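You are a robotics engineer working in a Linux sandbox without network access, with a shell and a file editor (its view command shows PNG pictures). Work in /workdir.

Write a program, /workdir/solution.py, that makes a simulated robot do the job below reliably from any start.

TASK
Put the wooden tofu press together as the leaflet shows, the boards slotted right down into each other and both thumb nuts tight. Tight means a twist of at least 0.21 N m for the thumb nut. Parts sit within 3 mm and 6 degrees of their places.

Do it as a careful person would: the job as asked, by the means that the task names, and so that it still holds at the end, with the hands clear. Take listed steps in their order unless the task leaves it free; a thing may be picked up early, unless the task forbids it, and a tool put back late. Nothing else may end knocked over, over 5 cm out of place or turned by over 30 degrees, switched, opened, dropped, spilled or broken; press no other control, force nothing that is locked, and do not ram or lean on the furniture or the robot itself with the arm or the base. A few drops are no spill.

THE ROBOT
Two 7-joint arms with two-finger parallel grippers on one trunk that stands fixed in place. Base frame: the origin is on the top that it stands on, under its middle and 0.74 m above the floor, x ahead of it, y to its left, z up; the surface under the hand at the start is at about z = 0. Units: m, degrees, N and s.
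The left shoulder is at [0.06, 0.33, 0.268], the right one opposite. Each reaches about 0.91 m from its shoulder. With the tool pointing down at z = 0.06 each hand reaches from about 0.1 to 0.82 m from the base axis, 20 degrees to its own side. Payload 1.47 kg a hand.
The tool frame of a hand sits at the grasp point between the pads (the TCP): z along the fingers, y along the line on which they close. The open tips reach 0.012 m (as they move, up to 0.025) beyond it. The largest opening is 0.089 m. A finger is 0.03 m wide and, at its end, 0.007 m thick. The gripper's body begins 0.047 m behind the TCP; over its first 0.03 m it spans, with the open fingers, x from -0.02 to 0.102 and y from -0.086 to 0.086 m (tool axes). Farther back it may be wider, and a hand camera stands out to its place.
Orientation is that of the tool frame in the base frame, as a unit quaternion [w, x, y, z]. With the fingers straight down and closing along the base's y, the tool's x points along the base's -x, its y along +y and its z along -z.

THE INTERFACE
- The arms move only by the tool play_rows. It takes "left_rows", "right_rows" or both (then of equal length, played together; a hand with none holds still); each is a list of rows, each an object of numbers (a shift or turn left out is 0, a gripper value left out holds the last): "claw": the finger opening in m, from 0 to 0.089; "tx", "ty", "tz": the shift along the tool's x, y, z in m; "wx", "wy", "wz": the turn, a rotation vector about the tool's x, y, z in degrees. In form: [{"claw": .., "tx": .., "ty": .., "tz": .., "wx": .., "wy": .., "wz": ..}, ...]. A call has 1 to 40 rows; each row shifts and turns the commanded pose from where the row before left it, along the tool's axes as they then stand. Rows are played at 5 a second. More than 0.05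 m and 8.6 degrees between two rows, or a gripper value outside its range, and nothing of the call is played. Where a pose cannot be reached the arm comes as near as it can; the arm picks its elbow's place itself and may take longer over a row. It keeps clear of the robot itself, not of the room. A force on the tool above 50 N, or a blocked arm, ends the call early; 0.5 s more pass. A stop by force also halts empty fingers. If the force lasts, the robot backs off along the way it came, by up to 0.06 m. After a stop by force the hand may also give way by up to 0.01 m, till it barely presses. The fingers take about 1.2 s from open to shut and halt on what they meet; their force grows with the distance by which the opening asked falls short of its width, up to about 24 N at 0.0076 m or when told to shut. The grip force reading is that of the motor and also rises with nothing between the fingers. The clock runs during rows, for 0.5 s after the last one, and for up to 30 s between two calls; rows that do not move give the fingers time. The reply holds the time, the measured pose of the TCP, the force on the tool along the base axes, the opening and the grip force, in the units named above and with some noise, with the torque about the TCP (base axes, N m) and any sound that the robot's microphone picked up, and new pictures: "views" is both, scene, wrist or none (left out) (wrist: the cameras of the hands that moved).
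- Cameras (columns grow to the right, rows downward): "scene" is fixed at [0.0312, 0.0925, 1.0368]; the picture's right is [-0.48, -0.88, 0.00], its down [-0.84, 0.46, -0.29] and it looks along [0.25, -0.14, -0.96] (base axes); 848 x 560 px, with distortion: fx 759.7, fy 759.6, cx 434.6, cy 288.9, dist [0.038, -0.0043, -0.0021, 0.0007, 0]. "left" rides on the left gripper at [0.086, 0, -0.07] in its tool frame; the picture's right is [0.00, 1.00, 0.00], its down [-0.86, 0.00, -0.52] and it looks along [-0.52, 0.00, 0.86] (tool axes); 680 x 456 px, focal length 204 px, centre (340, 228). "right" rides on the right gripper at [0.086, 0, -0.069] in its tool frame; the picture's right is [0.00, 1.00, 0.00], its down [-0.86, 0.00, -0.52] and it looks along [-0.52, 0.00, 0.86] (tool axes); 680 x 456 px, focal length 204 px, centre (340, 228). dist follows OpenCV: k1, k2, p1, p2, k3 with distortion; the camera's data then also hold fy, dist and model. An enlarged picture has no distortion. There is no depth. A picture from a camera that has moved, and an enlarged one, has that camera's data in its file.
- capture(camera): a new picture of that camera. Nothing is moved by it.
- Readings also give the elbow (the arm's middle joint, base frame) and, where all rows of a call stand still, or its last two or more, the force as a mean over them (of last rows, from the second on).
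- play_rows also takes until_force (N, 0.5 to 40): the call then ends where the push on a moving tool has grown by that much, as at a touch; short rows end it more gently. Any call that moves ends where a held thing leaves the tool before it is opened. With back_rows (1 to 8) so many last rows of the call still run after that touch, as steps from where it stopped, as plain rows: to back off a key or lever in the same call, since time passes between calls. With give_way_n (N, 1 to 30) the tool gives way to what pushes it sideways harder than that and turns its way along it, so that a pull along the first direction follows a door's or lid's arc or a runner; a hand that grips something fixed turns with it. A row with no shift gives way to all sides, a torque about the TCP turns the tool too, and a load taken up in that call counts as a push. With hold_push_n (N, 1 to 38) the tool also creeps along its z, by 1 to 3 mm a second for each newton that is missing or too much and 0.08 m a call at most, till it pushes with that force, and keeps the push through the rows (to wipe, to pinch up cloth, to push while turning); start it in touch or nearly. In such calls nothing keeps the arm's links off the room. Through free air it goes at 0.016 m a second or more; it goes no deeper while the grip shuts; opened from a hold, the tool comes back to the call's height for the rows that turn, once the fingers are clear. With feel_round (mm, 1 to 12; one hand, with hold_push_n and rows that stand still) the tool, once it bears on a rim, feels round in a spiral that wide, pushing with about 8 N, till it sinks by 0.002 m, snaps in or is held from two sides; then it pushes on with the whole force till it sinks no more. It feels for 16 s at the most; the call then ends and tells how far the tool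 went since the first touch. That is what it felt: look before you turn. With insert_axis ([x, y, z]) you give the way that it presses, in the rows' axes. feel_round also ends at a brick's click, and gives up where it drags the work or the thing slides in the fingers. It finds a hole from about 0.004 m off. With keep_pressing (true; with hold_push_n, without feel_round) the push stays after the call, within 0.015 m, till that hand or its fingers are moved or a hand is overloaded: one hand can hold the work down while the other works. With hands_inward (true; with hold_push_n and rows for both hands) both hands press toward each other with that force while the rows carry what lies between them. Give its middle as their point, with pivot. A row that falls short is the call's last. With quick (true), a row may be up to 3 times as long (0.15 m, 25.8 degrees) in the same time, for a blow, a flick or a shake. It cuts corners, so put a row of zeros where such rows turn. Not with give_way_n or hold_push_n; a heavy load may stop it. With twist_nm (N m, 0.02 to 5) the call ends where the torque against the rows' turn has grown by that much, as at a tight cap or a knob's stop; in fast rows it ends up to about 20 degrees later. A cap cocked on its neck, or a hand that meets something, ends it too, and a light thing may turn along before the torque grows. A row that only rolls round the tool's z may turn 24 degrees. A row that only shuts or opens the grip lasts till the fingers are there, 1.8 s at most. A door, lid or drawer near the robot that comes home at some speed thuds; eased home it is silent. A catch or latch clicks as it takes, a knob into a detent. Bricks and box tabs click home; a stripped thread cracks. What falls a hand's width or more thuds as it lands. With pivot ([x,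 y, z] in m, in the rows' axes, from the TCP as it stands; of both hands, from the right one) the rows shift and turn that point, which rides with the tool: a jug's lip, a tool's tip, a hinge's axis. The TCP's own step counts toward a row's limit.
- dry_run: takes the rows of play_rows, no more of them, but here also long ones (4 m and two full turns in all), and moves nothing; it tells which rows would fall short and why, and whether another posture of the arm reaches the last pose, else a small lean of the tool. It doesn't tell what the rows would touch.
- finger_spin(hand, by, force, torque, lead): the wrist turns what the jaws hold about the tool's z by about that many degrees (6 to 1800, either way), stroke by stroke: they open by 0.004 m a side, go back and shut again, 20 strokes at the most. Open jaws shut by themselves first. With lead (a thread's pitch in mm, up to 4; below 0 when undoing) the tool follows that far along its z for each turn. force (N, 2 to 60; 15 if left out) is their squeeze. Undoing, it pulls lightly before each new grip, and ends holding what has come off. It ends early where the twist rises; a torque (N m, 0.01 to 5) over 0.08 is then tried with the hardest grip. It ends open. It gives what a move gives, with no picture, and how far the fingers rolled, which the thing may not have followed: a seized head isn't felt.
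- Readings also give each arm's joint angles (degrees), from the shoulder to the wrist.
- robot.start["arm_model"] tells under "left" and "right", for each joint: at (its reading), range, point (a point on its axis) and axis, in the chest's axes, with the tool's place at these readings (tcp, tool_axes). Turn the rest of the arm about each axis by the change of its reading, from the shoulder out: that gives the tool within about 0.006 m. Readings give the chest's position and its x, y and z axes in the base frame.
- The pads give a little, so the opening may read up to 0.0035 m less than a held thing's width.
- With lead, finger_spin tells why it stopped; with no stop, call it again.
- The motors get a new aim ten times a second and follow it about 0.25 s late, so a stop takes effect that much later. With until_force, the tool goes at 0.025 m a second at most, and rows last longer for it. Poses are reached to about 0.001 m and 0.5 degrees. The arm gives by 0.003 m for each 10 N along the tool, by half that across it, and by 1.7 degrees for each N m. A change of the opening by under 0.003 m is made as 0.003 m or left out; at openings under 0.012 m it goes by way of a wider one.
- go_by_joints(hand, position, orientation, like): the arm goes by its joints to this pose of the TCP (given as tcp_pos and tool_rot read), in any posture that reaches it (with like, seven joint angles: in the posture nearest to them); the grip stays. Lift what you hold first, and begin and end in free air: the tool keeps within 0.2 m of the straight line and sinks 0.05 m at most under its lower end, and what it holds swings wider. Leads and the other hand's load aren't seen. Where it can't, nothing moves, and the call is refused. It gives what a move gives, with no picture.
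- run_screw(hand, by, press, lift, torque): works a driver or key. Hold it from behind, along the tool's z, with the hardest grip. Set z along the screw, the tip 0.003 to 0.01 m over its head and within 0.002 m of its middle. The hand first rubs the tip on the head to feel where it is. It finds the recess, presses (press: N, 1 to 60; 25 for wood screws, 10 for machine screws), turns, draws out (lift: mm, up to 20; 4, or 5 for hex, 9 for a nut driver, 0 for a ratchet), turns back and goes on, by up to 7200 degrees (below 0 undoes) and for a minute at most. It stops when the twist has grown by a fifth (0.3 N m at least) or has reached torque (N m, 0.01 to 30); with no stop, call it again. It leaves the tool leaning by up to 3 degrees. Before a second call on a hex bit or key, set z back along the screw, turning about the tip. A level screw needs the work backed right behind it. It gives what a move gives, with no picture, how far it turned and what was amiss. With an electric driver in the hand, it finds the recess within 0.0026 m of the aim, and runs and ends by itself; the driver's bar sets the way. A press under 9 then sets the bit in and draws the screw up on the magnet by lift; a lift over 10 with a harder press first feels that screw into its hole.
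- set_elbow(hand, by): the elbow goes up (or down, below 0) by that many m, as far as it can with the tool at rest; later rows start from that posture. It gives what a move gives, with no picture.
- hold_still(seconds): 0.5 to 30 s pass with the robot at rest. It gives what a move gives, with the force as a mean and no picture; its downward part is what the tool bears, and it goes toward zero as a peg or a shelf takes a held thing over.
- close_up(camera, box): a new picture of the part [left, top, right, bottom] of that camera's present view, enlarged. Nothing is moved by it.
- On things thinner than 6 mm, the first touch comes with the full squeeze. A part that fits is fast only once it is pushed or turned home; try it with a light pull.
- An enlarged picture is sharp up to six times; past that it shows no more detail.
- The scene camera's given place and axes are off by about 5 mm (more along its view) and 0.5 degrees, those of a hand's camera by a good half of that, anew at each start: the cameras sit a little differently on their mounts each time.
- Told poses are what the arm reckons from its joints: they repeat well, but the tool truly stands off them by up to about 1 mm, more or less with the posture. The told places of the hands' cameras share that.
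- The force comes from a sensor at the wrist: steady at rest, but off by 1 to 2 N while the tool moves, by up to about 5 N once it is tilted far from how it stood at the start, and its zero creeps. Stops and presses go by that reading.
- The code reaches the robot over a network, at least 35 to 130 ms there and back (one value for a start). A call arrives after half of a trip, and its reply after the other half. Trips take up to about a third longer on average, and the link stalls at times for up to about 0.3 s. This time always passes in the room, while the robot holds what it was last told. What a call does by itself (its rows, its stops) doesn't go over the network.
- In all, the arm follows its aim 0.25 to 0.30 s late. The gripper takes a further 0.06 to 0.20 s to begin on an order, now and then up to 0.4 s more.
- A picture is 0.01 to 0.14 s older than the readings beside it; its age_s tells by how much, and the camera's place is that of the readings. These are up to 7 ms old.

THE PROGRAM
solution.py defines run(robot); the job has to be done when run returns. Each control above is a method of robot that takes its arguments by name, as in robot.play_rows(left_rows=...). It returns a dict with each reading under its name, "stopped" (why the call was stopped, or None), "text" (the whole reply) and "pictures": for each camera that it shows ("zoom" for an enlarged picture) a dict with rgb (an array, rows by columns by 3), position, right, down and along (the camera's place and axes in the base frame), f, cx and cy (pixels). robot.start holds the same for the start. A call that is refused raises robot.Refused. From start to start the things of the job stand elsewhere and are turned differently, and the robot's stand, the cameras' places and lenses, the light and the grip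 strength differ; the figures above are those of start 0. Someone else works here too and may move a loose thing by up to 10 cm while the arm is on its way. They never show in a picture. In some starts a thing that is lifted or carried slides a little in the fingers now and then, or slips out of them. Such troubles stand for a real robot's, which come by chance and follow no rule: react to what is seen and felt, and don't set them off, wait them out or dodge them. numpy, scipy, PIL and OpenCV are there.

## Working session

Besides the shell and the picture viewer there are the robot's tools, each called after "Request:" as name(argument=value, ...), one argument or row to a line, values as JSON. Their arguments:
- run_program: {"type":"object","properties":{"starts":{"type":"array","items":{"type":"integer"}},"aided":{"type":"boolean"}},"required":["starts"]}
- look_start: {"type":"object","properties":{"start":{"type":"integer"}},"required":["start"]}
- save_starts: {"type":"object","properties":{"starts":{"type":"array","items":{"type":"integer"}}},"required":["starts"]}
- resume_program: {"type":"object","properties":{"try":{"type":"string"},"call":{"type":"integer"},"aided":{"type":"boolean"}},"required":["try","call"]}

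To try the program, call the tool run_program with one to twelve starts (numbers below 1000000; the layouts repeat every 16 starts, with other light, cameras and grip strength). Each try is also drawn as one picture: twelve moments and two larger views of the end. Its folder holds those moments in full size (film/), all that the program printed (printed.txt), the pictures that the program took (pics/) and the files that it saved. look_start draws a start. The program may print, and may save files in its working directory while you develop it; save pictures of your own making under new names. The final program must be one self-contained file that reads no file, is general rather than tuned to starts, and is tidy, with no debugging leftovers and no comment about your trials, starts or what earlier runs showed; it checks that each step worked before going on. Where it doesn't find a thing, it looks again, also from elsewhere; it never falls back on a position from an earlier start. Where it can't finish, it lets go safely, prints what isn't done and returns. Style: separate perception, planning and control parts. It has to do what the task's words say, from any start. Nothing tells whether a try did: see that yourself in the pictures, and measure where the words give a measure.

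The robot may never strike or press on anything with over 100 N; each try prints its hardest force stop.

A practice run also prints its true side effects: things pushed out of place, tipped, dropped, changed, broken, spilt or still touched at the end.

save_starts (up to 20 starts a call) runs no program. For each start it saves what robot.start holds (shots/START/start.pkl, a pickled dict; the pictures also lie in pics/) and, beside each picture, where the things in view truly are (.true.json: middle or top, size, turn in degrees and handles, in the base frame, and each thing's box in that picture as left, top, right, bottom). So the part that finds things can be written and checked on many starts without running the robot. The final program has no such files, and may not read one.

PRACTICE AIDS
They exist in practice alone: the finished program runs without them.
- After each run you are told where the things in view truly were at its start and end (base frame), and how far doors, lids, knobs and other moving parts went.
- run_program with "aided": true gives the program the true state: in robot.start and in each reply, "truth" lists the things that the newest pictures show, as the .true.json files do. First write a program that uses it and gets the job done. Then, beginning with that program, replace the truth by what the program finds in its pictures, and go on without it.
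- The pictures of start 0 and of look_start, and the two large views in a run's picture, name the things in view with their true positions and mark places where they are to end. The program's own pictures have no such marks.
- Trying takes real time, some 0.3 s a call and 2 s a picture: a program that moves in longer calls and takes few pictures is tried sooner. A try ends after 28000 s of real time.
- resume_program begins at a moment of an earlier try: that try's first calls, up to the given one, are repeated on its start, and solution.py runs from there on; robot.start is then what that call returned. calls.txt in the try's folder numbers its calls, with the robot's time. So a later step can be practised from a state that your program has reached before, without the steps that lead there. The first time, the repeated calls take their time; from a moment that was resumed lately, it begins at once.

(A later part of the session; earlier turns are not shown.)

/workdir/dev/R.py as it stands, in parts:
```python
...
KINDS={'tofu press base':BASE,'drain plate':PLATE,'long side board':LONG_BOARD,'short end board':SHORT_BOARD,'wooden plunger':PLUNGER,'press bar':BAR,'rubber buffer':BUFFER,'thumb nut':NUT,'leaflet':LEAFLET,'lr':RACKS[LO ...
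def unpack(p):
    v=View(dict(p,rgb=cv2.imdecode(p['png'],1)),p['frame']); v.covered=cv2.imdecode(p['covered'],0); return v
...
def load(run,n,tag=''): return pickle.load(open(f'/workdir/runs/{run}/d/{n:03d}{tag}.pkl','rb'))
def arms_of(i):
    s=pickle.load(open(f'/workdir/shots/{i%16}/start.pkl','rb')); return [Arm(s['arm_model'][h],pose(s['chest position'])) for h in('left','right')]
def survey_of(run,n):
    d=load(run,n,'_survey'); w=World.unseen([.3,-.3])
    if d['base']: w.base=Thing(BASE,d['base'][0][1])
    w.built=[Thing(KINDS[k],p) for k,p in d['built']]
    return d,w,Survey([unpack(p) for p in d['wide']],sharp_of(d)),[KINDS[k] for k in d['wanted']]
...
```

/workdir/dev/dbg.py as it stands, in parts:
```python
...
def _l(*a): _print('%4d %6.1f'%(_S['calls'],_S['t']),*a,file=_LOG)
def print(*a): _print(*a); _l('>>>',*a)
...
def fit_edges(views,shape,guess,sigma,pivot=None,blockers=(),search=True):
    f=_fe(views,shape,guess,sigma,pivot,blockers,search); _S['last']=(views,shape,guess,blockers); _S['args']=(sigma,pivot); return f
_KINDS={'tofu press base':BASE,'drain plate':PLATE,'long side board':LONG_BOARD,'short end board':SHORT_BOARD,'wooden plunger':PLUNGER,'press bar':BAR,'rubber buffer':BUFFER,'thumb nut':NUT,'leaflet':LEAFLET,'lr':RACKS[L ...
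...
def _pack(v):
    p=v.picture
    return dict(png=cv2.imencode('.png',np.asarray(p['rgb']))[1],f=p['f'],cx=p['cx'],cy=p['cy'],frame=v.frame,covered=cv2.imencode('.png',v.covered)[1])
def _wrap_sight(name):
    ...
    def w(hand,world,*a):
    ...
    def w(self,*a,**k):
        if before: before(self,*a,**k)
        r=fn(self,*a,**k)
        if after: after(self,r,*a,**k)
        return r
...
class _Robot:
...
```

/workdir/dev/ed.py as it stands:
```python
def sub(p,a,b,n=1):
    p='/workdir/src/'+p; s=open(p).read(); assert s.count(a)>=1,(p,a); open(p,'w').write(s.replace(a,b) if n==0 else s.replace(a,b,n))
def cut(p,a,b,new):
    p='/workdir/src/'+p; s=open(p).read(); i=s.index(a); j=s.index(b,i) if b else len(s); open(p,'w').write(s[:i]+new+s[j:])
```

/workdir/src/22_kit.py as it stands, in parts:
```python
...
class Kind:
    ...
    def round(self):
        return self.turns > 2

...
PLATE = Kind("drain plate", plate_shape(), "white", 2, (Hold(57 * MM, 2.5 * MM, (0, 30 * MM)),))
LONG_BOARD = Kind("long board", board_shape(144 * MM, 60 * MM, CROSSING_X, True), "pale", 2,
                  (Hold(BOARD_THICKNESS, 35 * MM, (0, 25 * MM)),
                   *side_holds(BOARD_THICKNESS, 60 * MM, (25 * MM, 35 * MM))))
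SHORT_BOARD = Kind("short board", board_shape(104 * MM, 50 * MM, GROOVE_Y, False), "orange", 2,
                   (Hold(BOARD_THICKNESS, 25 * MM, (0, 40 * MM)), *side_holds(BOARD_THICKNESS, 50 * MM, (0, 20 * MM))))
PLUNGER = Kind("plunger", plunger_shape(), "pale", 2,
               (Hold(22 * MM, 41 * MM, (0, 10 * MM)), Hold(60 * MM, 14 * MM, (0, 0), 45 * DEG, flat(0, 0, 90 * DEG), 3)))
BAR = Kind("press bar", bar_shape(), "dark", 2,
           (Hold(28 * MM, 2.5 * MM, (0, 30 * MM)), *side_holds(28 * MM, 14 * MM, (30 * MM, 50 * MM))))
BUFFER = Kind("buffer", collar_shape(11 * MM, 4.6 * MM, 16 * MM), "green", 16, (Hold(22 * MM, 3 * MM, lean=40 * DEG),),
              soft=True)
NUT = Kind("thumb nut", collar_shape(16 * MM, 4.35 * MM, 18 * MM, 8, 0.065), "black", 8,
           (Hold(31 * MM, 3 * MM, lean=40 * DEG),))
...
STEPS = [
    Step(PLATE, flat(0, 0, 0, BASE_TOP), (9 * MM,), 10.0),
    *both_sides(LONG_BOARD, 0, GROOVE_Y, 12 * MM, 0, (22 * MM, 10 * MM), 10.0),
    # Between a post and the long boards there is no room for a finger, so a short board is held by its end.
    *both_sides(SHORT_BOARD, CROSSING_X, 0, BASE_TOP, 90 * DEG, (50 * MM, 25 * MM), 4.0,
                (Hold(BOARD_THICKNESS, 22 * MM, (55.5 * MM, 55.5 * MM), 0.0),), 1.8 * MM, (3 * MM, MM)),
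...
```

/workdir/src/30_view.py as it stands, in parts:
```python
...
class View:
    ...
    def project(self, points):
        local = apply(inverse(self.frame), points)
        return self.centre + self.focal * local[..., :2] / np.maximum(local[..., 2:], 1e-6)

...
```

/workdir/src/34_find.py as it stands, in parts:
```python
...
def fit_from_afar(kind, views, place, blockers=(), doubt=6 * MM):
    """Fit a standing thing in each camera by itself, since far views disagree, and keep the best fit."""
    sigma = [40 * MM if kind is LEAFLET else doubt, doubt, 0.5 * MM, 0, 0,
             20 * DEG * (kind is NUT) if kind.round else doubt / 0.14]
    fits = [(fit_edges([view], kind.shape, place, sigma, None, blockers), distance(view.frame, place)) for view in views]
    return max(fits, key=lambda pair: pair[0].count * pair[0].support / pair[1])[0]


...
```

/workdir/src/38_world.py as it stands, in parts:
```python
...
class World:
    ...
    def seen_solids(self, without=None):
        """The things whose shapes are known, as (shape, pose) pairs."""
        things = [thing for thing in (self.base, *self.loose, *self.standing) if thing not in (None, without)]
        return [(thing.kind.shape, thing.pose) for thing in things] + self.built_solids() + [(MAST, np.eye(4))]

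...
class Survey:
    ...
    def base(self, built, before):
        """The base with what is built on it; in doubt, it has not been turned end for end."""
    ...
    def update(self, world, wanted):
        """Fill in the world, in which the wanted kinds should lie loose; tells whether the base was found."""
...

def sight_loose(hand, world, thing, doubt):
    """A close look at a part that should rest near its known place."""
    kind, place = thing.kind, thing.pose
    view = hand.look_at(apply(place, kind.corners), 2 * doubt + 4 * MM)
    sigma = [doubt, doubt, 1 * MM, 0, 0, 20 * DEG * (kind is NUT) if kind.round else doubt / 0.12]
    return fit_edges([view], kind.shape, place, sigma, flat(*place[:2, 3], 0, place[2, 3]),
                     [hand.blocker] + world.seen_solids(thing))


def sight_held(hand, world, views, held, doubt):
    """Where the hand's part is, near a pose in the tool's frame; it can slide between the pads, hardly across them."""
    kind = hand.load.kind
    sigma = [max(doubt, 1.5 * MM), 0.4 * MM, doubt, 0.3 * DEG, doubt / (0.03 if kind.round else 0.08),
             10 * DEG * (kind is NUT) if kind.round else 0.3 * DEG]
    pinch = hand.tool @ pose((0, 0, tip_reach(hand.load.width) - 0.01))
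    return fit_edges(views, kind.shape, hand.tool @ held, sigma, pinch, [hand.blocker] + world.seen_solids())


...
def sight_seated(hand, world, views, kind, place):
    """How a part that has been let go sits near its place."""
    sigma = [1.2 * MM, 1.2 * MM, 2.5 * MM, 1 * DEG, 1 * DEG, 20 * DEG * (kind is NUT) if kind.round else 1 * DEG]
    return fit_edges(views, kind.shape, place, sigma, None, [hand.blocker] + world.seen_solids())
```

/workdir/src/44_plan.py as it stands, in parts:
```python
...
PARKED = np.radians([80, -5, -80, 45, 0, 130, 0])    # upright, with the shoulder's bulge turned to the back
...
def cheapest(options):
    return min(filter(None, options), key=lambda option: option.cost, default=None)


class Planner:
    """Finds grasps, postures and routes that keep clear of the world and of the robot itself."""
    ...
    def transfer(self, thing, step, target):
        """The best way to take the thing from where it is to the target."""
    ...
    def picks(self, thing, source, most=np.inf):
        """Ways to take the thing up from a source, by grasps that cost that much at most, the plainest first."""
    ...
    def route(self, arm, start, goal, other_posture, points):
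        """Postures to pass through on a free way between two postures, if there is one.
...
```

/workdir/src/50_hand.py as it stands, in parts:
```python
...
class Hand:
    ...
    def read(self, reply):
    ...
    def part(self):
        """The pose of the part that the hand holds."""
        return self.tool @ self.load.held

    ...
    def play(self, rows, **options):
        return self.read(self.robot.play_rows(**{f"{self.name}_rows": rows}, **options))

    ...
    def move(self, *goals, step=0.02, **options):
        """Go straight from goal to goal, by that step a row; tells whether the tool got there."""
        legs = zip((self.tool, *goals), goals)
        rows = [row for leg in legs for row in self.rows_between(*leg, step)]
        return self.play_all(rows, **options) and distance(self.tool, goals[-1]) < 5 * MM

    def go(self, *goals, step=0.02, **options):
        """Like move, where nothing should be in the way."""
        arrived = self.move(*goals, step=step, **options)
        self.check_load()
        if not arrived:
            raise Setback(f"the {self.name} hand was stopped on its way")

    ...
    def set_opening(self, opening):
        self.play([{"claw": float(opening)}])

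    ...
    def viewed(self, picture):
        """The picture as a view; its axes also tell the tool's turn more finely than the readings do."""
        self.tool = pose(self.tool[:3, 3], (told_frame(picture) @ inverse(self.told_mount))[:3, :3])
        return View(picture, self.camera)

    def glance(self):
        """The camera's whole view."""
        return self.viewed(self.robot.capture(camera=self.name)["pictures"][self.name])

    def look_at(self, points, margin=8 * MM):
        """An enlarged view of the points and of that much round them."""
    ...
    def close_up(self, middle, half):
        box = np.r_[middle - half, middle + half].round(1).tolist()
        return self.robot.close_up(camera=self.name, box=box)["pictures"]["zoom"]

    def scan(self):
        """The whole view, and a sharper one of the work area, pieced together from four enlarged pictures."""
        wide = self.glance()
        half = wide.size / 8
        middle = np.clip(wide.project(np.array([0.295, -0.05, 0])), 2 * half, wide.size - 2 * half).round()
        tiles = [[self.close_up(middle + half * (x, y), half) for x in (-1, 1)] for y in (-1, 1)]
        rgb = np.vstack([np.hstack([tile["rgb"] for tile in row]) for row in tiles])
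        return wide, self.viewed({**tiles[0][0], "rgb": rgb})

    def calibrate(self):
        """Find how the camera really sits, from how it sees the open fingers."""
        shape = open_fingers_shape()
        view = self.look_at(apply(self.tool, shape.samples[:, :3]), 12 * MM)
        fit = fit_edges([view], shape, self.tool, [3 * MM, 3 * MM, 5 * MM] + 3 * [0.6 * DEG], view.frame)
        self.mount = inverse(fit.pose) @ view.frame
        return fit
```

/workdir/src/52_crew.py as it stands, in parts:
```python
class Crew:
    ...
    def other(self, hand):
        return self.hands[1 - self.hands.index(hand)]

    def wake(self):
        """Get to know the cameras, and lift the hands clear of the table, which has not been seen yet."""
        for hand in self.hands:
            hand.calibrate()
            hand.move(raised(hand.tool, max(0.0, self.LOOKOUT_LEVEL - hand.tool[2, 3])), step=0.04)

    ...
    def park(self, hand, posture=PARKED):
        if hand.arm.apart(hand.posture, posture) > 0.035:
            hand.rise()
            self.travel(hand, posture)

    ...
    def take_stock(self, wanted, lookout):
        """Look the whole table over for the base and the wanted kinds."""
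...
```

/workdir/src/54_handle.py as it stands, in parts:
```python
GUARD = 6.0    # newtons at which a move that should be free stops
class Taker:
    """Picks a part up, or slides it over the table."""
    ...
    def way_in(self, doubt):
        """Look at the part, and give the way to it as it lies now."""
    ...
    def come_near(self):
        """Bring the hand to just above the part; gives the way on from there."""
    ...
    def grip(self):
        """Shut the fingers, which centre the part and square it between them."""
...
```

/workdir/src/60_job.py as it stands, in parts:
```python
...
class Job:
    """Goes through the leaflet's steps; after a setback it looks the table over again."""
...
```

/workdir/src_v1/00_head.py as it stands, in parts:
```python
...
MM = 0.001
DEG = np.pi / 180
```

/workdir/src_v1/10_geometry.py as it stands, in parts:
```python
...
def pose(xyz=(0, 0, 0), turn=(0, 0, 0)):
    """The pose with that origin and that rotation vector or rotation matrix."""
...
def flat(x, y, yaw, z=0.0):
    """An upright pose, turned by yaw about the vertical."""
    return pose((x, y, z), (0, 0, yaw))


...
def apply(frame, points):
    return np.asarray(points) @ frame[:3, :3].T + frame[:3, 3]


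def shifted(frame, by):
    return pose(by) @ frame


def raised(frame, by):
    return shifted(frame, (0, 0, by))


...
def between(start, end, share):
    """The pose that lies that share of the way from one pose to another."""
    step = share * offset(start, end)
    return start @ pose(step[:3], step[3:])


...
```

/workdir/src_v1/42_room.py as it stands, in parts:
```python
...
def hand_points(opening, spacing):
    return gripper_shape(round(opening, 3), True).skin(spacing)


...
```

```bash
cd /workdir; python3 - <<'E'
exec(open('/workdir/dev/ed.py').read())
cut('50_hand.py','    def scan(self):','    def calibrate','''    def scan(self):
        """The whole view, and a sharper one of the work area, pieced together from enlarged pictures."""
        wide = self.glance()
        half, tiles = wide.size // 8, []
        middle = np.clip(wide.project(np.array([0.295, -0.05, 0])), half * (3, 2), wide.size - half * (3, 2))
        for row, column in itertools.product((-1, 1), (-2, 0, 2)):
            centre = middle.astype(int) + half * (column, row)
            (left, top), (right, bottom), tile = centre - half, centre + half, self.close_up(centre, half)
            tiles.append({**tile, "rgb": tile["rgb"] * (wide.rgb[top:bottom, left:right].mean() / tile["rgb"].mean())})
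        rgb = np.vstack([np.hstack([tile["rgb"] for tile in row]) for row in (tiles[:3], tiles[3:])])
        return wide, self.viewed({**tiles[0], "rgb": rgb})

''')
cut('38_world.py','def sight_loose','def sight_held','''def fit_part(views, kind, guess, sigma, pivot, blockers):
    """Like fit_edges; a round part's turn is left alone, except that a nut's lobes are tried at three turns."""
    sigma = [*sigma[:5], 7 * DEG * (kind is NUT) if kind.round else sigma[5]]
    fits = [fit_edges(views, kind.shape, guess @ flat(0, 0, turn * DEG), sigma, pivot, blockers)
            for turn in ((-15, 0, 15) if kind is NUT else (0,))]
    return max(fits, key=lambda fit: fit.support)


def sight_loose(hand, world, thing, doubt):
    """A close look at a part that should rest near its known place."""
    kind, place = thing.kind, thing.pose
    view = hand.look_at(apply(place, kind.corners), 2 * doubt + 4 * MM)
    return fit_part([view], kind, place, [doubt, doubt, 1 * MM, 0, 0, doubt / 0.12],
                    flat(*place[:2, 3], 0, place[2, 3]), [hand.blocker] + world.seen_solids(thing))


''')
cut('38_world.py','    sigma = [1.2 * MM, 1.2 * MM, 2.5',None,'''    sigma = [1.2 * MM, 1.2 * MM, 2.5 * MM, 1 * DEG, 1 * DEG, 1 * DEG]
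    return fit_part(views, kind, place, sigma, None, [hand.blocker] + world.seen_solids())
''')
s=open('dev/dbg.py').read()
s=s.replace("cv2.imencode('.png',np.asarray(p['rgb']))[1]","cv2.imencode('.png',np.clip(np.asarray(p['rgb']),0,255).astype(np.uint8))[1]")
open('dev/dbg.py','w').write(s)
E
cat > dev/drop.py <<'E'
# ---- dev: drop parts on purpose and survey after each drop
def run(robot):
    job=Job(_Robot(robot)); crew=job.crew; w=job.world; crew.wake(); job.take_stock(0)
    rng=np.random.default_rng(int(abs(robot.start['pictures']['left']['rgb'].sum()))%100000)
    kinds=[LONG_BOARD,SHORT_BOARD]+list(rng.permutation([PLATE,PLUNGER,BAR,BUFFER,NUT,PLUNGER]))[:3]
    done=[]
    for kind in rng.permutation(kinds):
        try:
            ts=[t for t in w.loose if t.kind is kind]
            tr=cheapest(next(job.planner.picks(t,t.pose),None) for t in ts)
            if not tr or kind in done: continue
            done.append(kind)
            tk=Taker(crew,tr); crew.park(crew.other(tk.hand)); h=tk.hand
            h.go(tk.come_near().tight[0],step=.004,until_force=GUARD); tk.way_in(2*MM); tk.grip()
            up=rng.choice([.03,.06,.1,.14,.17,.17]); g=raised(h.tool,up)
            if up>.13 and rng.random()<.6:
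                g=between(g,shifted(g,(w.base.pose[:3,3]-h.tool[:3,3])*(1,1,0)),rng.random())
            h.move(raised(h.tool,up),g,step=.02)
            g=h.tool@pose(turn=rng.normal(0,3*DEG,3)); 
            _l('DROP',kind.name,'up',up,h.part[:3,3]/MM)
            h.play([{'claw':h.opening+.008,'tx':rng.normal(0,.005),'ty':rng.normal(0,.005),'wx':rng.normal(0,2),'wy':rng.normal(0,2)}]*3+[{}]*3); h.load=None; h.set_opening(.06)
            job.take_stock(0)
            _l('   TRUTH',[(t['centre'],t['yaw'],t['tilt'],t['foot_top_z']) for t in _S['truth'] if _KINDS.get(t['name']) is kind])
        except job.failures as e:
            print('Setback',e)
            try: job.take_stock(0)
            except job.failures: pass
E
python3 dev/build.py dev/dbg.py dev/drop.py
```

```text
2338 lines
```

Request:
run_program(
  starts=[32,33,34,35,36,38,39,40,43,44,45,47],
  aided=true,
)

```text
start 32: the simulator could not run this start; take another

start 33: the program ran to its end; ended at 282 s after 145 calls; force stops 0; side effects: none; picture: runs/036_start33/film.png
truly, at the start (base frame, m): tofu press base middle [0.199, 0.028, 0.067], turned -20.0 degrees; drain plate middle [0.26, 0.236, 0.006], turned -56.0 degrees; long side board middle [0.328, -0.145, 0.04], turned 174.0 degrees; short end board middle [0.307, -0.281, 0.035], turned -167.0 degrees; long side board middle [0.323, -0.187, 0.04], turned 174.0 degrees; short end board middle [0.317, -0.322, 0.035], turned -167.0 degrees; wooden plunger middle [0.42, 0.226, 0.029], turned -118.0 degrees; press bar middle [0.381, 0.014, 0.007], turned -78.0 degrees; rubber buffer middle [0.185, -0.115, 0.008], turned 107.0 degrees; rubber buffer middle [0.112, 0.188, 0.008], turned 31.0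 degrees; thumb nut middle [0.079, -0.102, 0.009], turned 173.0 degrees; thumb nut middle [0.083, -0.153, 0.009], turned 99.0 degrees; iron pot prong middle [0.345, 0.425, 0.044], turned -180.0 degrees; leaflet middle [0.593, 0.09, 0.133], turned -90.0 degrees; iron pot prong middle [0.345, 0.465, 0.044], turned -180.0 degrees; long board rack middle [0.325, -0.166, 0.01], turned -96.0 degrees
truly, at the end (base frame, m): tofu press base middle [0.199, 0.028, 0.067], turned -20.0 degrees; drain plate middle [0.264, 0.235, 0.006], turned -59.0 degrees; long side board middle [0.328, -0.145, 0.04], turned 174.0 degrees; short end board middle [0.305, -0.276, 0.035], turned -167.0 degrees; long side board middle [0.323, -0.187, 0.04], turned 174.0 degrees; short end board middle [0.342, -0.287, 0.031], turned -167.0 degrees; wooden plunger middle [0.423, 0.222, 0.029], turned -117.0 degrees; press bar middle [0.381, 0.014, 0.007], turned -78.0 degrees; rubber buffer middle [0.185, -0.115, 0.008], turned 107.0 degrees; rubber buffer middle [0.112, 0.188, 0.008], turned 31.0 degrees; thumb nut middle [0.079, -0.102, 0.009], turned 173.0 degrees; thumb nut middle [0.083, -0.153, 0.009], turned 99.0 degrees

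start 34: the simulator could not run this start; take another

start 35: the program ran to its end; ended at 365 s after 171 calls; force stops 0; side effects: none; picture: runs/036_start35/film.png
truly, at the start (base frame, m): tofu press base middle [0.273, 0.028, 0.067], turned -80.0 degrees; drain plate middle [0.069, 0.206, 0.006], turned -75.0 degrees; long side board middle [0.36, -0.144, 0.04], turned -169.0 degrees; short end board middle [0.317, -0.276, 0.035], turned -176.0 degrees; long side board middle [0.368, -0.185, 0.04], turned -169.0 degrees; short end board middle [0.319, -0.318, 0.035], turned -176.0 degrees; wooden plunger middle [0.348, 0.27, 0.029], turned 160.0 degrees; press bar middle [0.408, 0.068, 0.007], turned -86.0 degrees; rubber buffer middle [0.148, 0.046, 0.008], turned 154.0 degrees; rubber buffer middle [0.074, 0.015, 0.008], turned 145.0 degrees; thumb nut middle [0.12, -0.142, 0.009], turned 148.0 degrees; thumb nut middle [0.169, -0.233, 0.009], turned 76.0 degrees; leaflet middle [0.593, 0.036, 0.133], turned -87.0 degrees; long board rack middle [0.364, -0.165, 0.01], turned -79.0 degrees; short board rack middle [0.318, -0.297, 0.01], turned -86.0 degrees; iron pot prong middle [0.345, 0.425, 0.044], turned -180.0 degrees
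truly, at the end (base frame, m): tofu press base middle [0.273, 0.028, 0.067], turned -80.0 degrees; drain plate middle [0.069, 0.206, 0.006], turned -75.0 degrees; long side board middle [0.379, -0.132, 0.046], turned -168.0 degrees; short end board middle [0.317, -0.276, 0.035], turned -176.0 degrees; long side board middle [0.367, -0.185, 0.04], turned -169.0 degrees; short end board middle [0.318, -0.318, 0.035], turned -176.0 degrees; wooden plunger middle [0.345, 0.352, 0.029], turned 159.0 degrees; press bar middle [0.408, 0.068, 0.007], turned -86.0 degrees; rubber buffer middle [0.144, 0.038, 0.008], turned 151.0 degrees; rubber buffer middle [0.074, 0.015, 0.008], turned 145.0 degrees; thumb nut middle [0.179, -0.207, 0.009], turned -147.0 degrees; thumb nut middle [0.168, -0.242, 0.009], turned 71.0 degrees
Setback the plunger is not where it was

start 36: the simulator could not run this start; take another

start 38: the program ran to its end; ended at 344 s after 177 calls; force stops 0; side effects: none; picture: runs/036_start38/film.png
truly, at the start (base frame, m): tofu press base middle [0.277, -0.091, 0.067], turned 90.0 degrees; drain plate middle [0.232, 0.137, 0.006], turned 103.0 degrees; long side board middle [0.35, -0.252, 0.04], turned 176.0 degrees; short end board middle [0.374, -0.386, 0.035], turned 152.0 degrees; long side board middle [0.347, -0.294, 0.04], turned 176.0 degrees; short end board middle [0.354, -0.423, 0.035], turned 152.0 degrees; wooden plunger middle [0.376, 0.203, 0.029], turned -135.0 degrees; press bar middle [0.408, -0.023, 0.007], turned -90.0 degrees; rubber buffer middle [0.11, -0.08, 0.008], turned 112.0 degrees; rubber buffer middle [0.114, 0.055, 0.008], turned 106.0 degrees; thumb nut middle [0.058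, -0.129, 0.009], turned 178.0 degrees; thumb nut middle [0.17, -0.243, 0.009], turned 81.0 degrees; leaflet middle [0.568, -0.072, 0.133], turned -90.0 degrees; long board rack middle [0.348, -0.273, 0.01], turned -94.0 degrees; short board rack middle [0.364, -0.404, 0.01], turned -118.0 degrees; iron pot prong middle [0.345, 0.325, 0.044], turned -180.0 degrees
truly, at the end (base frame, m): tofu press base middle [0.277, -0.091, 0.067], turned 90.0 degrees; drain plate middle [0.096, 0.029, 0.016], turned 68.0 degrees; long side board middle [0.349, -0.273, 0.035], turned 176.0 degrees; short end board middle [0.381, -0.386, 0.024], turned 138.0 degrees; long side board middle [0.347, -0.301, 0.04], turned 176.0 degrees; short end board middle [0.351, -0.428, 0.035], turned 152.0 degrees; wooden plunger middle [0.344, 0.231, 0.029], turned -140.0 degrees; press bar middle [0.408, -0.023, 0.007], turned -90.0 degrees; rubber buffer middle [0.172, -0.081, 0.008], turned 72.0 degrees; rubber buffer middle [0.114, 0.06, 0.008], turned 104.0 degrees; thumb nut middle [0.058, -0.129, 0.009], turned 178.0 degrees; thumb nut middle [0.17, -0.243, 0.009], turned 81.0 degrees

start 39: the simulator could not run this start; take another

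start 40: the simulator could not run this start; take another

start 43: the program ran to its end; ended at 288 s after 176 calls; force stops 0; side effects: none; picture: runs/036_start43/film.png
truly, at the start (base frame, m): tofu press base middle [0.262, -0.106, 0.067], turned -88.0 degrees; drain plate middle [0.227, 0.227, 0.006], turned -144.0 degrees; long side board middle [0.349, -0.259, 0.04], turned 178.0 degrees; short end board middle [0.207, -0.412, 0.035], turned -163.0 degrees; long side board middle [0.347, -0.301, 0.04], turned 178.0 degrees; short end board middle [0.22, -0.452, 0.035], turned -163.0 degrees; wooden plunger middle [0.437, 0.203, 0.029], turned -115.0 degrees; press bar middle [0.394, 0.013, 0.007], turned -101.0 degrees; rubber buffer middle [0.086, -0.036, 0.008], turned 28.0 degrees; rubber buffer middle [0.176, 0.052, 0.008], turned -35.0 degrees; thumb nut middle [0.018, -0.16, 0.009], turned 33.0 degrees; thumb nut middle [0.173, -0.265, 0.009], turned 114.0 degrees; leaflet middle [0.609, -0.007, 0.133], turned -89.0 degrees; long board rack middle [0.348, -0.28, 0.01], turned -92.0 degrees; short board rack middle [0.214, -0.432, 0.01], turned -73.0 degrees; iron pot prong middle [0.345, 0.325, 0.044], turned -180.0 degrees
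truly, at the end (base frame, m): tofu press base middle [0.262, -0.106, 0.067], turned -88.0 degrees; drain plate middle [0.225, 0.225, 0.006], turned -145.0 degrees; long side board middle [0.349, -0.259, 0.04], turned 178.0 degrees; short end board middle [0.18, -0.094, 0.02], turned -169.0 degrees; long side board middle [0.333, -0.21, 0.031], turned -169.0 degrees; short end board middle [0.22, -0.452, 0.035], turned -163.0 degrees; wooden plunger middle [0.437, 0.203, 0.029], turned -115.0 degrees; press bar middle [0.396, 0.014, 0.007], turned -104.0 degrees; rubber buffer middle [0.086, -0.036, 0.008], turned 28.0 degrees; rubber buffer middle [0.176, 0.052, 0.008], turned -35.0 degrees; thumb nut middle [0.136, -0.144, 0.009], turned 40.0 degrees; thumb nut middle [0.173, -0.265, 0.009], turned 114.0 degrees

start 44: the simulator could not run this start; take another

start 45: the program did not end by itself; ended at 16 s after 25 calls; force stops 0; side effects: none; picture: runs/036_start45/film.png
truly, at the start (base frame, m): tofu press base middle [0.214, -0.041, 0.067], turned -94.0 degrees; drain plate middle [-0.042, 0.111, 0.006], turned 148.0 degrees; long side board middle [0.318, -0.206, 0.04], turned 173.0 degrees; short end board middle [0.27, -0.317, 0.035], turned 177.0 degrees; long side board middle [0.313, -0.247, 0.04], turned 173.0 degrees; short end board middle [0.268, -0.359, 0.035], turned 177.0 degrees; wooden plunger middle [0.325, 0.181, 0.029], turned 41.0 degrees; press bar middle [0.351, -0.042, 0.007], turned -114.0 degrees; rubber buffer middle [0.169, 0.108, 0.008], turned -94.0 degrees; rubber buffer middle [0.202, 0.271, 0.008], turned 87.0 degrees; thumb nut middle [0.112, -0.109, 0.009], turned 166.0 degrees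; thumb nut middle [0.17, -0.205, 0.009], turned -19.0 degrees; leaflet middle [0.543, -0.026, 0.133], turned -95.0 degrees; iron pot prong middle [0.295, 0.375, 0.044], turned -180.0 degrees; iron pot prong middle [0.295, 0.415, 0.044], turned -180.0 degrees; long board rack middle [0.315, -0.226, 0.01], turned -97.0 degrees
truly, at the end (base frame, m): tofu press base middle [0.214, -0.041, 0.067], turned -94.0 degrees; drain plate middle [-0.042, 0.111, 0.006], turned 148.0 degrees; long side board middle [0.318, -0.206, 0.04], turned 173.0 degrees; short end board middle [0.27, -0.317, 0.035], turned 177.0 degrees; long side board middle [0.313, -0.247, 0.04], turned 173.0 degrees; short end board middle [0.268, -0.359, 0.035], turned 177.0 degrees; wooden plunger middle [0.325, 0.181, 0.029], turned 41.0 degrees; press bar middle [0.351, -0.042, 0.007], turned -114.0 degrees; rubber buffer middle [0.169, 0.108, 0.008], turned -94.0 degrees; rubber buffer middle [0.202, 0.271, 0.008], turned 87.0 degrees; thumb nut middle [0.112, -0.109, 0.009], turned 166.0 degrees; thumb nut middle [0.17, -0.205, 0.009], turned -19.0 degrees

start 47: the program ran to its end; ended at 330 s after 173 calls; force stops 0; side effects: none; picture: runs/036_start47/film.png
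truly, at the start (base frame, m): tofu press base middle [0.261, -0.207, 0.067], turned -87.0 degrees; drain plate middle [0.148, 0.08, 0.006], turned -139.0 degrees; long side board middle [0.364, -0.389, 0.04], turned -179.0 degrees; short end board middle [0.411, -0.528, 0.035], turned -163.0 degrees; long side board middle [0.365, -0.431, 0.04], turned -179.0 degrees; short end board middle [0.424, -0.568, 0.035], turned -163.0 degrees; wooden plunger middle [0.405, 0.018, 0.029], turned -121.0 degrees; press bar middle [0.381, -0.236, 0.007], turned -92.0 degrees; rubber buffer middle [0.168, -0.262, 0.008], turned 99.0 degrees; rubber buffer middle [0.457, -0.168, 0.008], turned 167.0 degrees; thumb nut middle [0.252, -0.519, 0.009], turned 64.0 degrees; leaflet middle [0.593, -0.227, 0.133], turned -88.0 degrees; iron pot prong middle [0.345, 0.175, 0.044], turned -180.0 degrees; iron pot prong middle [0.345, 0.215, 0.044], turned -180.0 degrees; short board rack middle [0.417, -0.548, 0.01], turned -73.0 degrees; long board rack middle [0.364, -0.41, 0.01], turned -89.0 degrees
truly, at the end (base frame, m): tofu press base middle [0.261, -0.207, 0.067], turned -87.0 degrees; drain plate middle [0.151, 0.073, 0.006], turned -142.0 degrees; long side board middle [0.364, -0.389, 0.04], turned -179.0 degrees; short end board middle [0.409, -0.522, 0.035], turned -163.0 degrees; long side board middle [0.37, -0.44, 0.045], turned -179.0 degrees; short end board middle [0.439, -0.544, 0.028], turned -163.0 degrees; wooden plunger middle [0.371, -0.023, 0.029], turned -123.0 degrees; press bar middle [0.381, -0.236, 0.007], turned -92.0 degrees; rubber buffer middle [0.168, -0.262, 0.008], turned 99.0 degrees; rubber buffer middle [0.458, -0.169, 0.008], turned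 170.0 degrees; thumb nut middle [0.12, -0.458, 0.009], turned 143.0 degrees; thumb nut middle [0.252, -0.519, 0.009], turned 64.0 degrees
```

```bash
cd /workdir; ls -d runs/036*; for s in 45 32; do ls runs/036_start$s; cat runs/036_start$s/printed.txt | tail; tail -5 runs/036_start$s/log.txt; tail -3 runs/036_start$s/calls.txt; done; free -m; nproc; df -h /workdir | tail -1; du -sh runs; grep -h -A30 DROP runs/036*/log.txt | grep -E "DROP|TRUTH" | cut -c1-220
```

```text
runs/036_start32
runs/036_start33
runs/036_start34
runs/036_start35
runs/036_start36
runs/036_start38
runs/036_start39
runs/036_start40
runs/036_start43
runs/036_start44
runs/036_start45
runs/036_start47
calls.txt
d
film
film.png
log.txt
pics
printed.txt
solution.py
track.txt
   1    0.0 cal left 0.98 [-1.37  0.   -5.5   0.2   0.15  0.52]
   3    1.7 cal right 0.98 [ 1.01  1.1   0.04  0.   -0.34 -0.27]
23 16.1 s close_up
24 16.1 s close_up
25 16.2 s close_up
d
log.txt
pics
printed.txt
solution.py
track.txt
   1    0.0 cal left 0.99 [ 1.73 -1.14 -3.6   0.15  0.18 -0.24]
   3    1.3 cal right 0.99 [-0.95  0.56  0.77 -0.11 -0.05 -0.05]
               total        used        free      shared  buff/cache   available
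Mem:            3984         419        2465          13        1335        3565
Swap:              0           0           0
2
/dev/vda        252G  5.5G   76G   7% /
4.0G	runs
  36   97.0 DROP short board up 0.17 [ 308.11 -300.69  179.94]
  55  106.2    TRUTH [([0.305, -0.276, 0.035], -167.0, 18, [0.01, 0.06]), ([0.342, -0.287, 0.031], -167.0, 41, [0.009, 0.053])]
  66  153.6 DROP long board up 0.06 [ 327.93 -146.13   70.28]
  85  163.3    TRUTH [([0.328, -0.145, 0.04], 174.0, 0, [0.01, 0.07]), ([0.323, -0.187, 0.04], 174.0, 0, [0.01, 0.07])]
  96  211.2 DROP drain plate up 0.03 [260.34 235.69  30.32]
 115  222.7    TRUTH [([0.264, 0.235, 0.006], -59.0, 0, [0.0, 0.012])]
 126  268.3 DROP plunger up 0.1 [420.87 226.13  93.52]
 145  278.4    TRUTH [([0.423, 0.222, 0.029], -117.0, 0, [0.0, 0.058])]
  61  157.2 DROP long board up 0.17 [ 359.94 -144.03  179.96]
  79  165.7    TRUTH [([0.379, -0.132, 0.046], -168.0, 17, [0.01, 0.081]), ([0.367, -0.185, 0.04], -169.0, 0, [0.01, 0.07])]
  91  218.1 DROP short board up 0.03 [ 318.68 -317.41   39.83]
 111  231.1    TRUTH [([0.317, -0.276, 0.035], -176.0, 0, [0.01, 0.06]), ([0.318, -0.318, 0.035], -176.0, 0, [0.01, 0.06])]
 122  289.2 DROP buffer up 0.14 [147.76  45.89 140.85]
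 141  299.2    TRUTH [([0.144, 0.038, 0.008], 151.0, 0, [0.0, 0.016]), ([0.074, 0.015, 0.008], 145.0, 0, [0.0, 0.016])]
 152  350.5 DROP thumb nut up 0.17 [185.79 -68.85 169.9 ]
 171  359.7    TRUTH [([0.179, -0.207, 0.009], -147.0, 180, [0.0, 0.018]), ([0.168, -0.242, 0.009], 71.0, 0, [0.0, 0.018])]
  39  107.2 DROP drain plate up 0.17 [253.24  28.77 169.75]
  58  115.6    TRUTH [([0.096, 0.029, 0.016], 68.0, 13, [0.0, 0.033])]
  69  165.6 DROP buffer up 0.17 [145.84 -80.99 170.22]
  88  174.4    TRUTH [([0.172, -0.081, 0.008], 72.0, 180, [0.0, 0.016]), ([0.114, 0.06, 0.008], 104.0, 2, [0.0, 0.017])]
  99  221.6 DROP plunger up 0.1 [376.66 203.68  99.73]
 118  231.0    TRUTH [([0.344, 0.231, 0.029], -140.0, 0, [0.0, 0.058])]
 129  281.6 DROP short board up 0.17 [ 373.93 -385.94  180.22]
 147  289.4    TRUTH [([0.381, -0.386, 0.024], 138.0, 90, [0.02, 0.028]), ([0.351, -0.428, 0.035], 152.0, 18, [0.01, 0.06])]
 158  329.5 DROP long board up 0.06 [ 349.58 -252.18   70.93]
 177  340.0    TRUTH [([0.349, -0.273, 0.035], 176.0, 56, [0.015, 0.055]), ([0.347, -0.301, 0.04], 176.0, 17, [0.01, 0.07])]
  37   44.2 DROP drain plate up 0.06 [227.74 228.5   60.7 ]
  57   57.5    TRUTH [([0.225, 0.225, 0.006], -145.0, 0, [0.0, 0.012])]
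  69   98.6 DROP short board up 0.17 [ 252.07 -153.91  180.55]
  87  106.7    TRUTH [([0.181, -0.095, 0.02], -168.0, 93, [0.0, 0.04]), ([0.22, -0.452, 0.035], -163.0, 0, [0.01, 0.06])]
  98  150.5 DROP long board up 0.14 [ 323.38 -245.1   150.11]
 116  158.7    TRUTH [([0.349, -0.259, 0.04], 178.0, 0, [0.01, 0.07]), ([0.333, -0.21, 0.031], -169.0, 39, [-0.001, 0.062])]
 128  208.2 DROP press bar up 0.03 [394.52  13.46  29.63]
 147  220.1    TRUTH [([0.396, 0.014, 0.007], -104.0, 0, [0.0, 0.014])]
 158  275.3 DROP thumb nut up 0.17 [ 139.63 -134.07  170.17]
 176  283.0    TRUTH [([0.136, -0.144, 0.009], 40.0, 0, [0.0, 0.018]), ([0.173, -0.265, 0.009], 114.0, 0, [0.0, 0.018])]
  35  100.5 DROP long board up 0.03 [ 364.3  -430.65   39.43]
  54  111.8    TRUTH [([0.364, -0.389, 0.04], -179.0, 0, [0.01, 0.07]), ([0.37, -0.44, 0.045], -179.0, 18, [0.01, 0.079])]
  66  159.5 DROP plunger up 0.14 [375.62 -26.76 139.91]
  84  167.5    TRUTH [([0.371, -0.023, 0.029], -123.0, 0, [0.0, 0.058])]
  96  208.6 DROP short board up 0.17 [ 424.67 -566.56  179.89]
 114  217.3    TRUTH [([0.409, -0.522, 0.035], -163.0, 18, [0.01, 0.06]), ([0.439, -0.544, 0.028], -163.0, 71, [0.017, 0.04])]
 125  257.3 DROP buffer up 0.17 [ 457.7  -167.91  170.61]
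 143  265.1    TRUTH [([0.168, -0.262, 0.008], 99.0, 0, [0.0, 0.016]), ([0.458, -0.169, 0.008], 170.0, 0, [0.0, 0.016])]
 154  315.0 DROP drain plate up 0.14 [149.06  79.42 139.88]
 173  324.3    TRUTH [([0.151, 0.073, 0.006], -142.0, 0, [0.0, 0.012])]tail: cannot open 'runs/036_start32/calls.txt' for reading: No such file or directory
```

```bash
cd /workdir; cat > /tmp/m.py <<'E'
import resource,tracemalloc
exec(open('/workdir/dev/R.py').read())
rss=lambda t:print(t,resource.getrusage(0).ru_maxrss//1024,'MB', tracemalloc.get_traced_memory()[0]>>20,tracemalloc.get_traced_memory()[1]>>20,'%.1fs'%time.process_time()) or tracemalloc.reset_peak()
tracemalloc.start()
rss('import')
d,w,S,wanted=survey_of('036_start38',1); rss('views')
for n in ('base','rack','parts','leaflet'):
    def mk(n,f):
        def g(*a):
            r=f(*a); rss(n); return r
        return g
    setattr(Survey,n,mk(n,getattr(Survey,n)))
S.update(w,wanted); rss('update')
P=Planner(arms_of(38),w); t=w.loose[0]; tr=P.transfer(t,STEPS[1],w.base.pose@STEPS[1].seat); rss('transfer')
P.route(tr.arm,PARKED,tr.pick.posture,PARKED,hand_points(.02,.018)); rss('route')
E
OMP_NUM_THREADS=1 python3 /tmp/m.py; ls runs/036_start38/d
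```

```text
import 94 MB 0 0 0.3s
views 368 MB 175 254 0.6s
base 371 MB 179 240 2.1s
leaflet 371 MB 179 194 2.6s
rack 371 MB 179 243 4.7s
rack 371 MB 179 243 6.5s
parts 372 MB 179 243 7.5s
parts 372 MB 179 243 8.7s
parts 372 MB 179 243 9.6s
parts 372 MB 179 224 10.2s
parts 372 MB 179 224 11.0s
update 372 MB 179 200 11.1s
transfer 420 MB 179 262 16.4s
route 420 MB 179 217 16.6s
001_survey.jpg
001_survey.pkl
002.pkl
002_loose.jpg
003.pkl
003_loose.jpg
004_survey.jpg
004_survey.pkl
005.pkl
005_loose.jpg
006.pkl
006_loose.jpg
007_survey.jpg
007_survey.pkl
008.pkl
008_loose.jpg
009.pkl
009_loose.jpg
010_survey.jpg
010_survey.pkl
011.pkl
011_loose.jpg
012.pkl
012_loose.jpg
013_survey.jpg
013_survey.pkl
014.pkl
014_loose.jpg
015.pkl
015_loose.jpg
016_survey.jpg
016_survey.pkl
```

```bash
cd /workdir; cat > /tmp/v.py <<'E'
exec(open('/workdir/dev/R.py').read())
ims=[]
for run,n,c in [('036_start33',4,(.33,-.29,.03)),('036_start38',16,(.36,-.33,.03)),('036_start43',7,(.2,-.1,.03)),('036_start47',10,(.41,-.48,.03))]:
    d=load(run,n,'_survey'); row=[]
    for p in d['sharp']:
        v=unpack(p); x,y=v.project(np.array(c)).astype(int); im=cv2.copyMakeBorder(np.uint8(v.rgb[...,::-1].clip(0,255)),300,300,300,300,0)
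        row.append(cv2.resize(im[y+300-110:y+300+110,x+300-170:x+300+170],None,fx=2,fy=2,interpolation=cv2.INTER_CUBIC))
    ims.append(np.hstack(row))
cv2.imwrite('pics/a.png',np.vstack(ims))
E
python3 /tmp/v.py
```

```text
(no output)
```

View /workdir/pics/a.png

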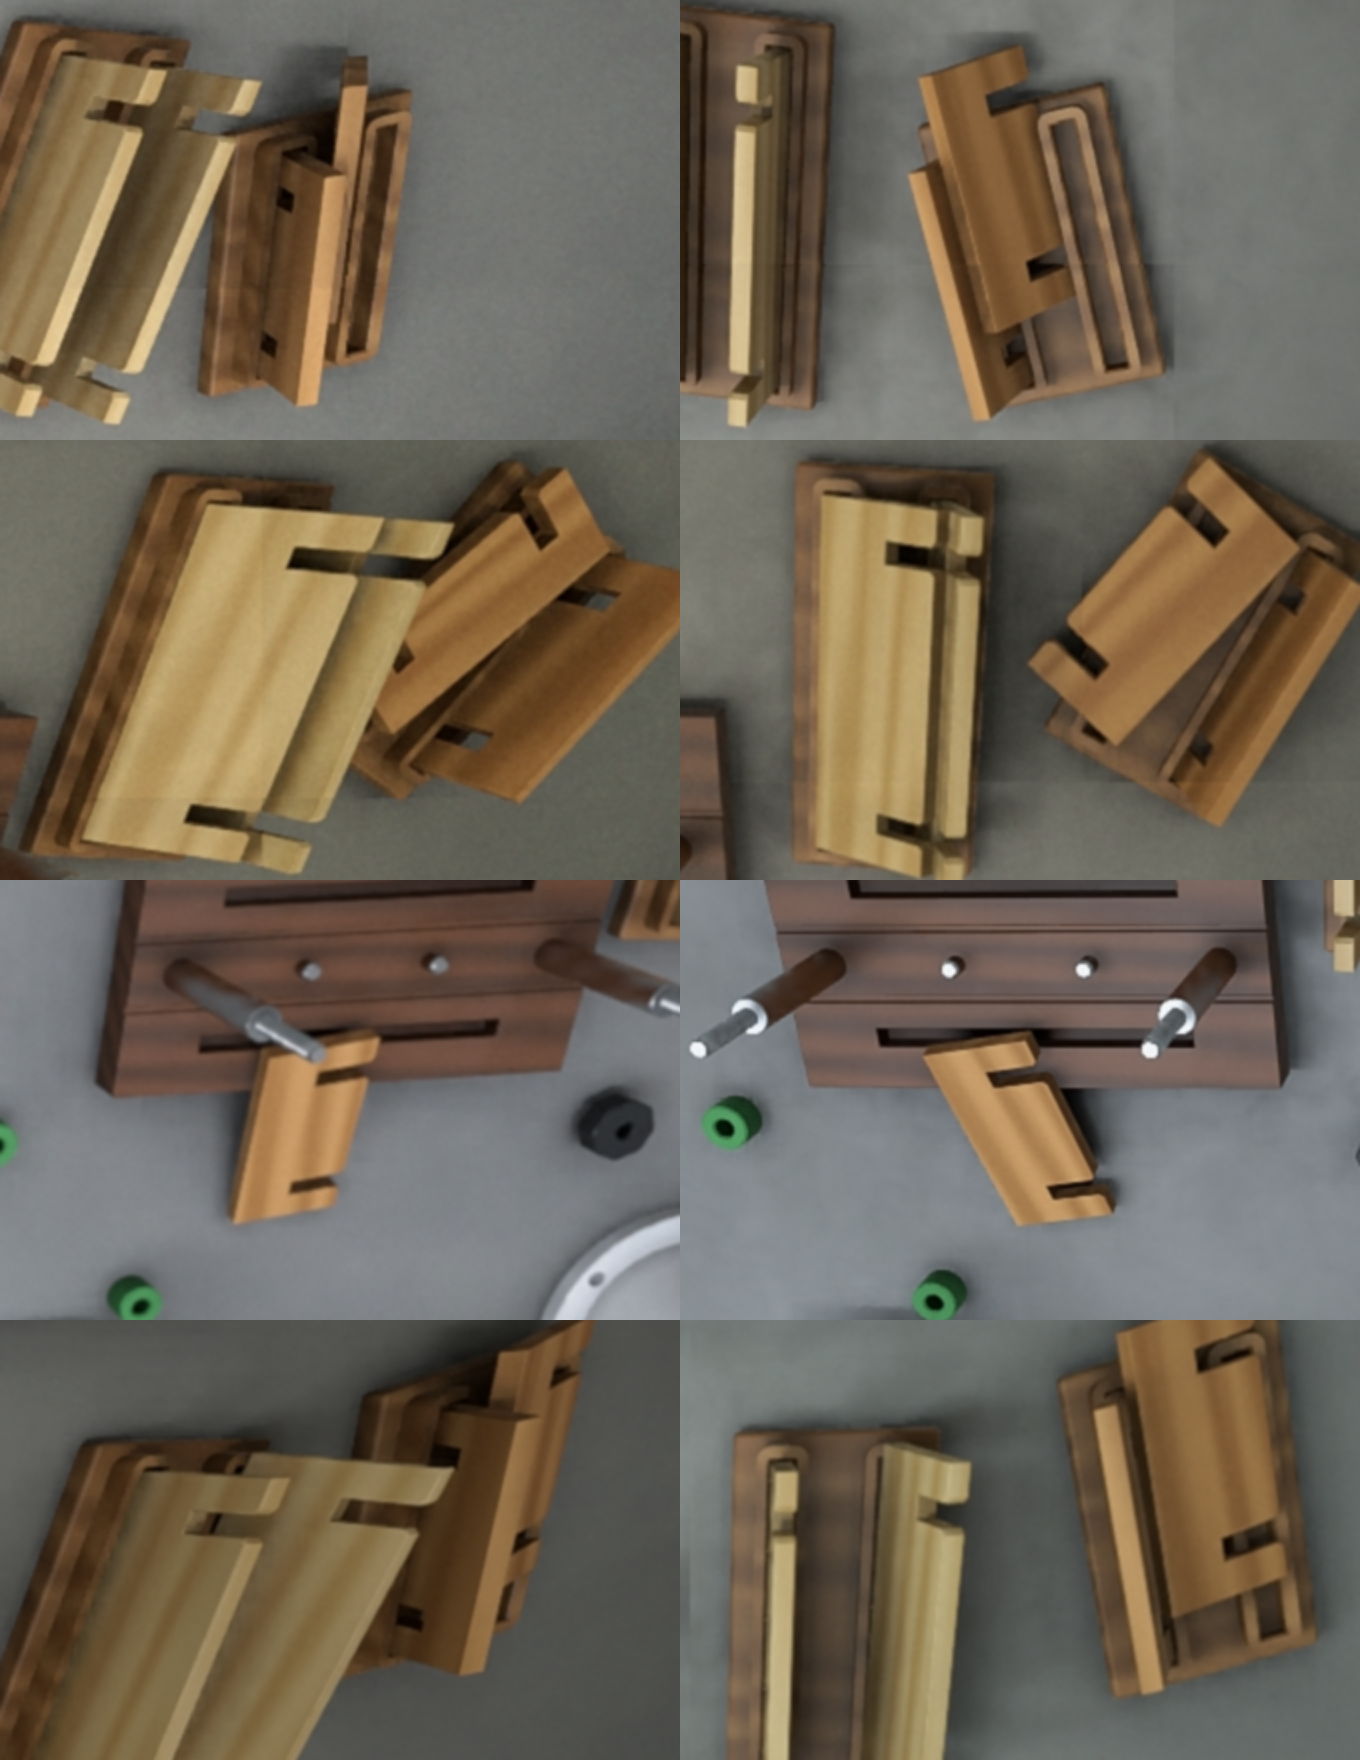

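```bash
cd /workdir; cat > /tmp/v.py <<'E'
exec(open('/workdir/dev/R.py').read())
for run in ['036_start33','036_start35','036_start38','036_start43','036_start47','035_start57']:
    d=load(run,1,'_survey'); vs=[unpack(p) for p in d['sharp']]; out=[]
    for t in d['truth']:
        if t['name'] in ('tofu press base','wooden plunger','press bar','drain plate'):
            k=KINDS[t['name']]; T=flat(*t['centre'][:2],t['yaw']*DEG)
            out.append(' '.join(str(((fit_from_afar(k,[v],T).pose-T)[:2,3]/MM).round(1)) for v in vs))
    print(run,' | '.join(out))
E
OMP_NUM_THREADS=1 python3 /tmp/v.py
```

```text
036_start33 [0.2 2.3] [-0.8  6. ] | [0.4 2. ] [-0.   6.5] | [0.1 1.4] [0.5 6.8] | [0.4 2.5] [-0.1  4.4]
036_start35 [-2.1 -3.3] [0.9 2.8] | [-2.8 -3.6] [1.5 3.5] | [-2.2 -2.9] [2.5 2.9] | [-1.8 -2.2] [1.5 1.5]
036_start38 [ 1.8 -1.5] [-0.3  1.5] | [ 2.5 -0.4] [0.3 1.9] | [ 2.2 -0.6] [0.2 2.5] | [ 1.8 -0.6] [-0.1  1.6]
036_start43 [1.4 3.1] [-0.4 -0.3] | [1.9 3. ] [-0.4 -0.8] | [0.8 2.6] [-1.   0.2] | [1.2 3.2] [-0.  -0.5]
036_start47 [ 1.3 -2.2] [0.3 1.4] | [ 1.7 -0.6] [0.9 1. ] | [ 2.2 -1.7] [1.3 1.3] | [ 2.2 -0.9] [0.8 2. ]
035_start57 [0. 0.] [0. 0.] [-3.4 -4.5] [-3.4 -4.1] [0. 0.] [0. 0.] [-1.1  0.5] [-0.8  0.2] | [0. 0.] [-2.1 -1.2] [0. 0.] [-2.3 -1.9] [0. 0.] [-1.   0.4] [0. 0.] [-1.   0.2] | [-1.3 -1.9] [0. 0.] [-1.5 -2.9] [0. 0.] [-0.6  0.6] [0. 0.] [0. 0.] [0. 0.] | [0. 0.] [0. 0.] [-2.5 -2.8] [0. 0.] [0. 0.] [0. 0.] [-1.1  0.1] [0. 0.]
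```

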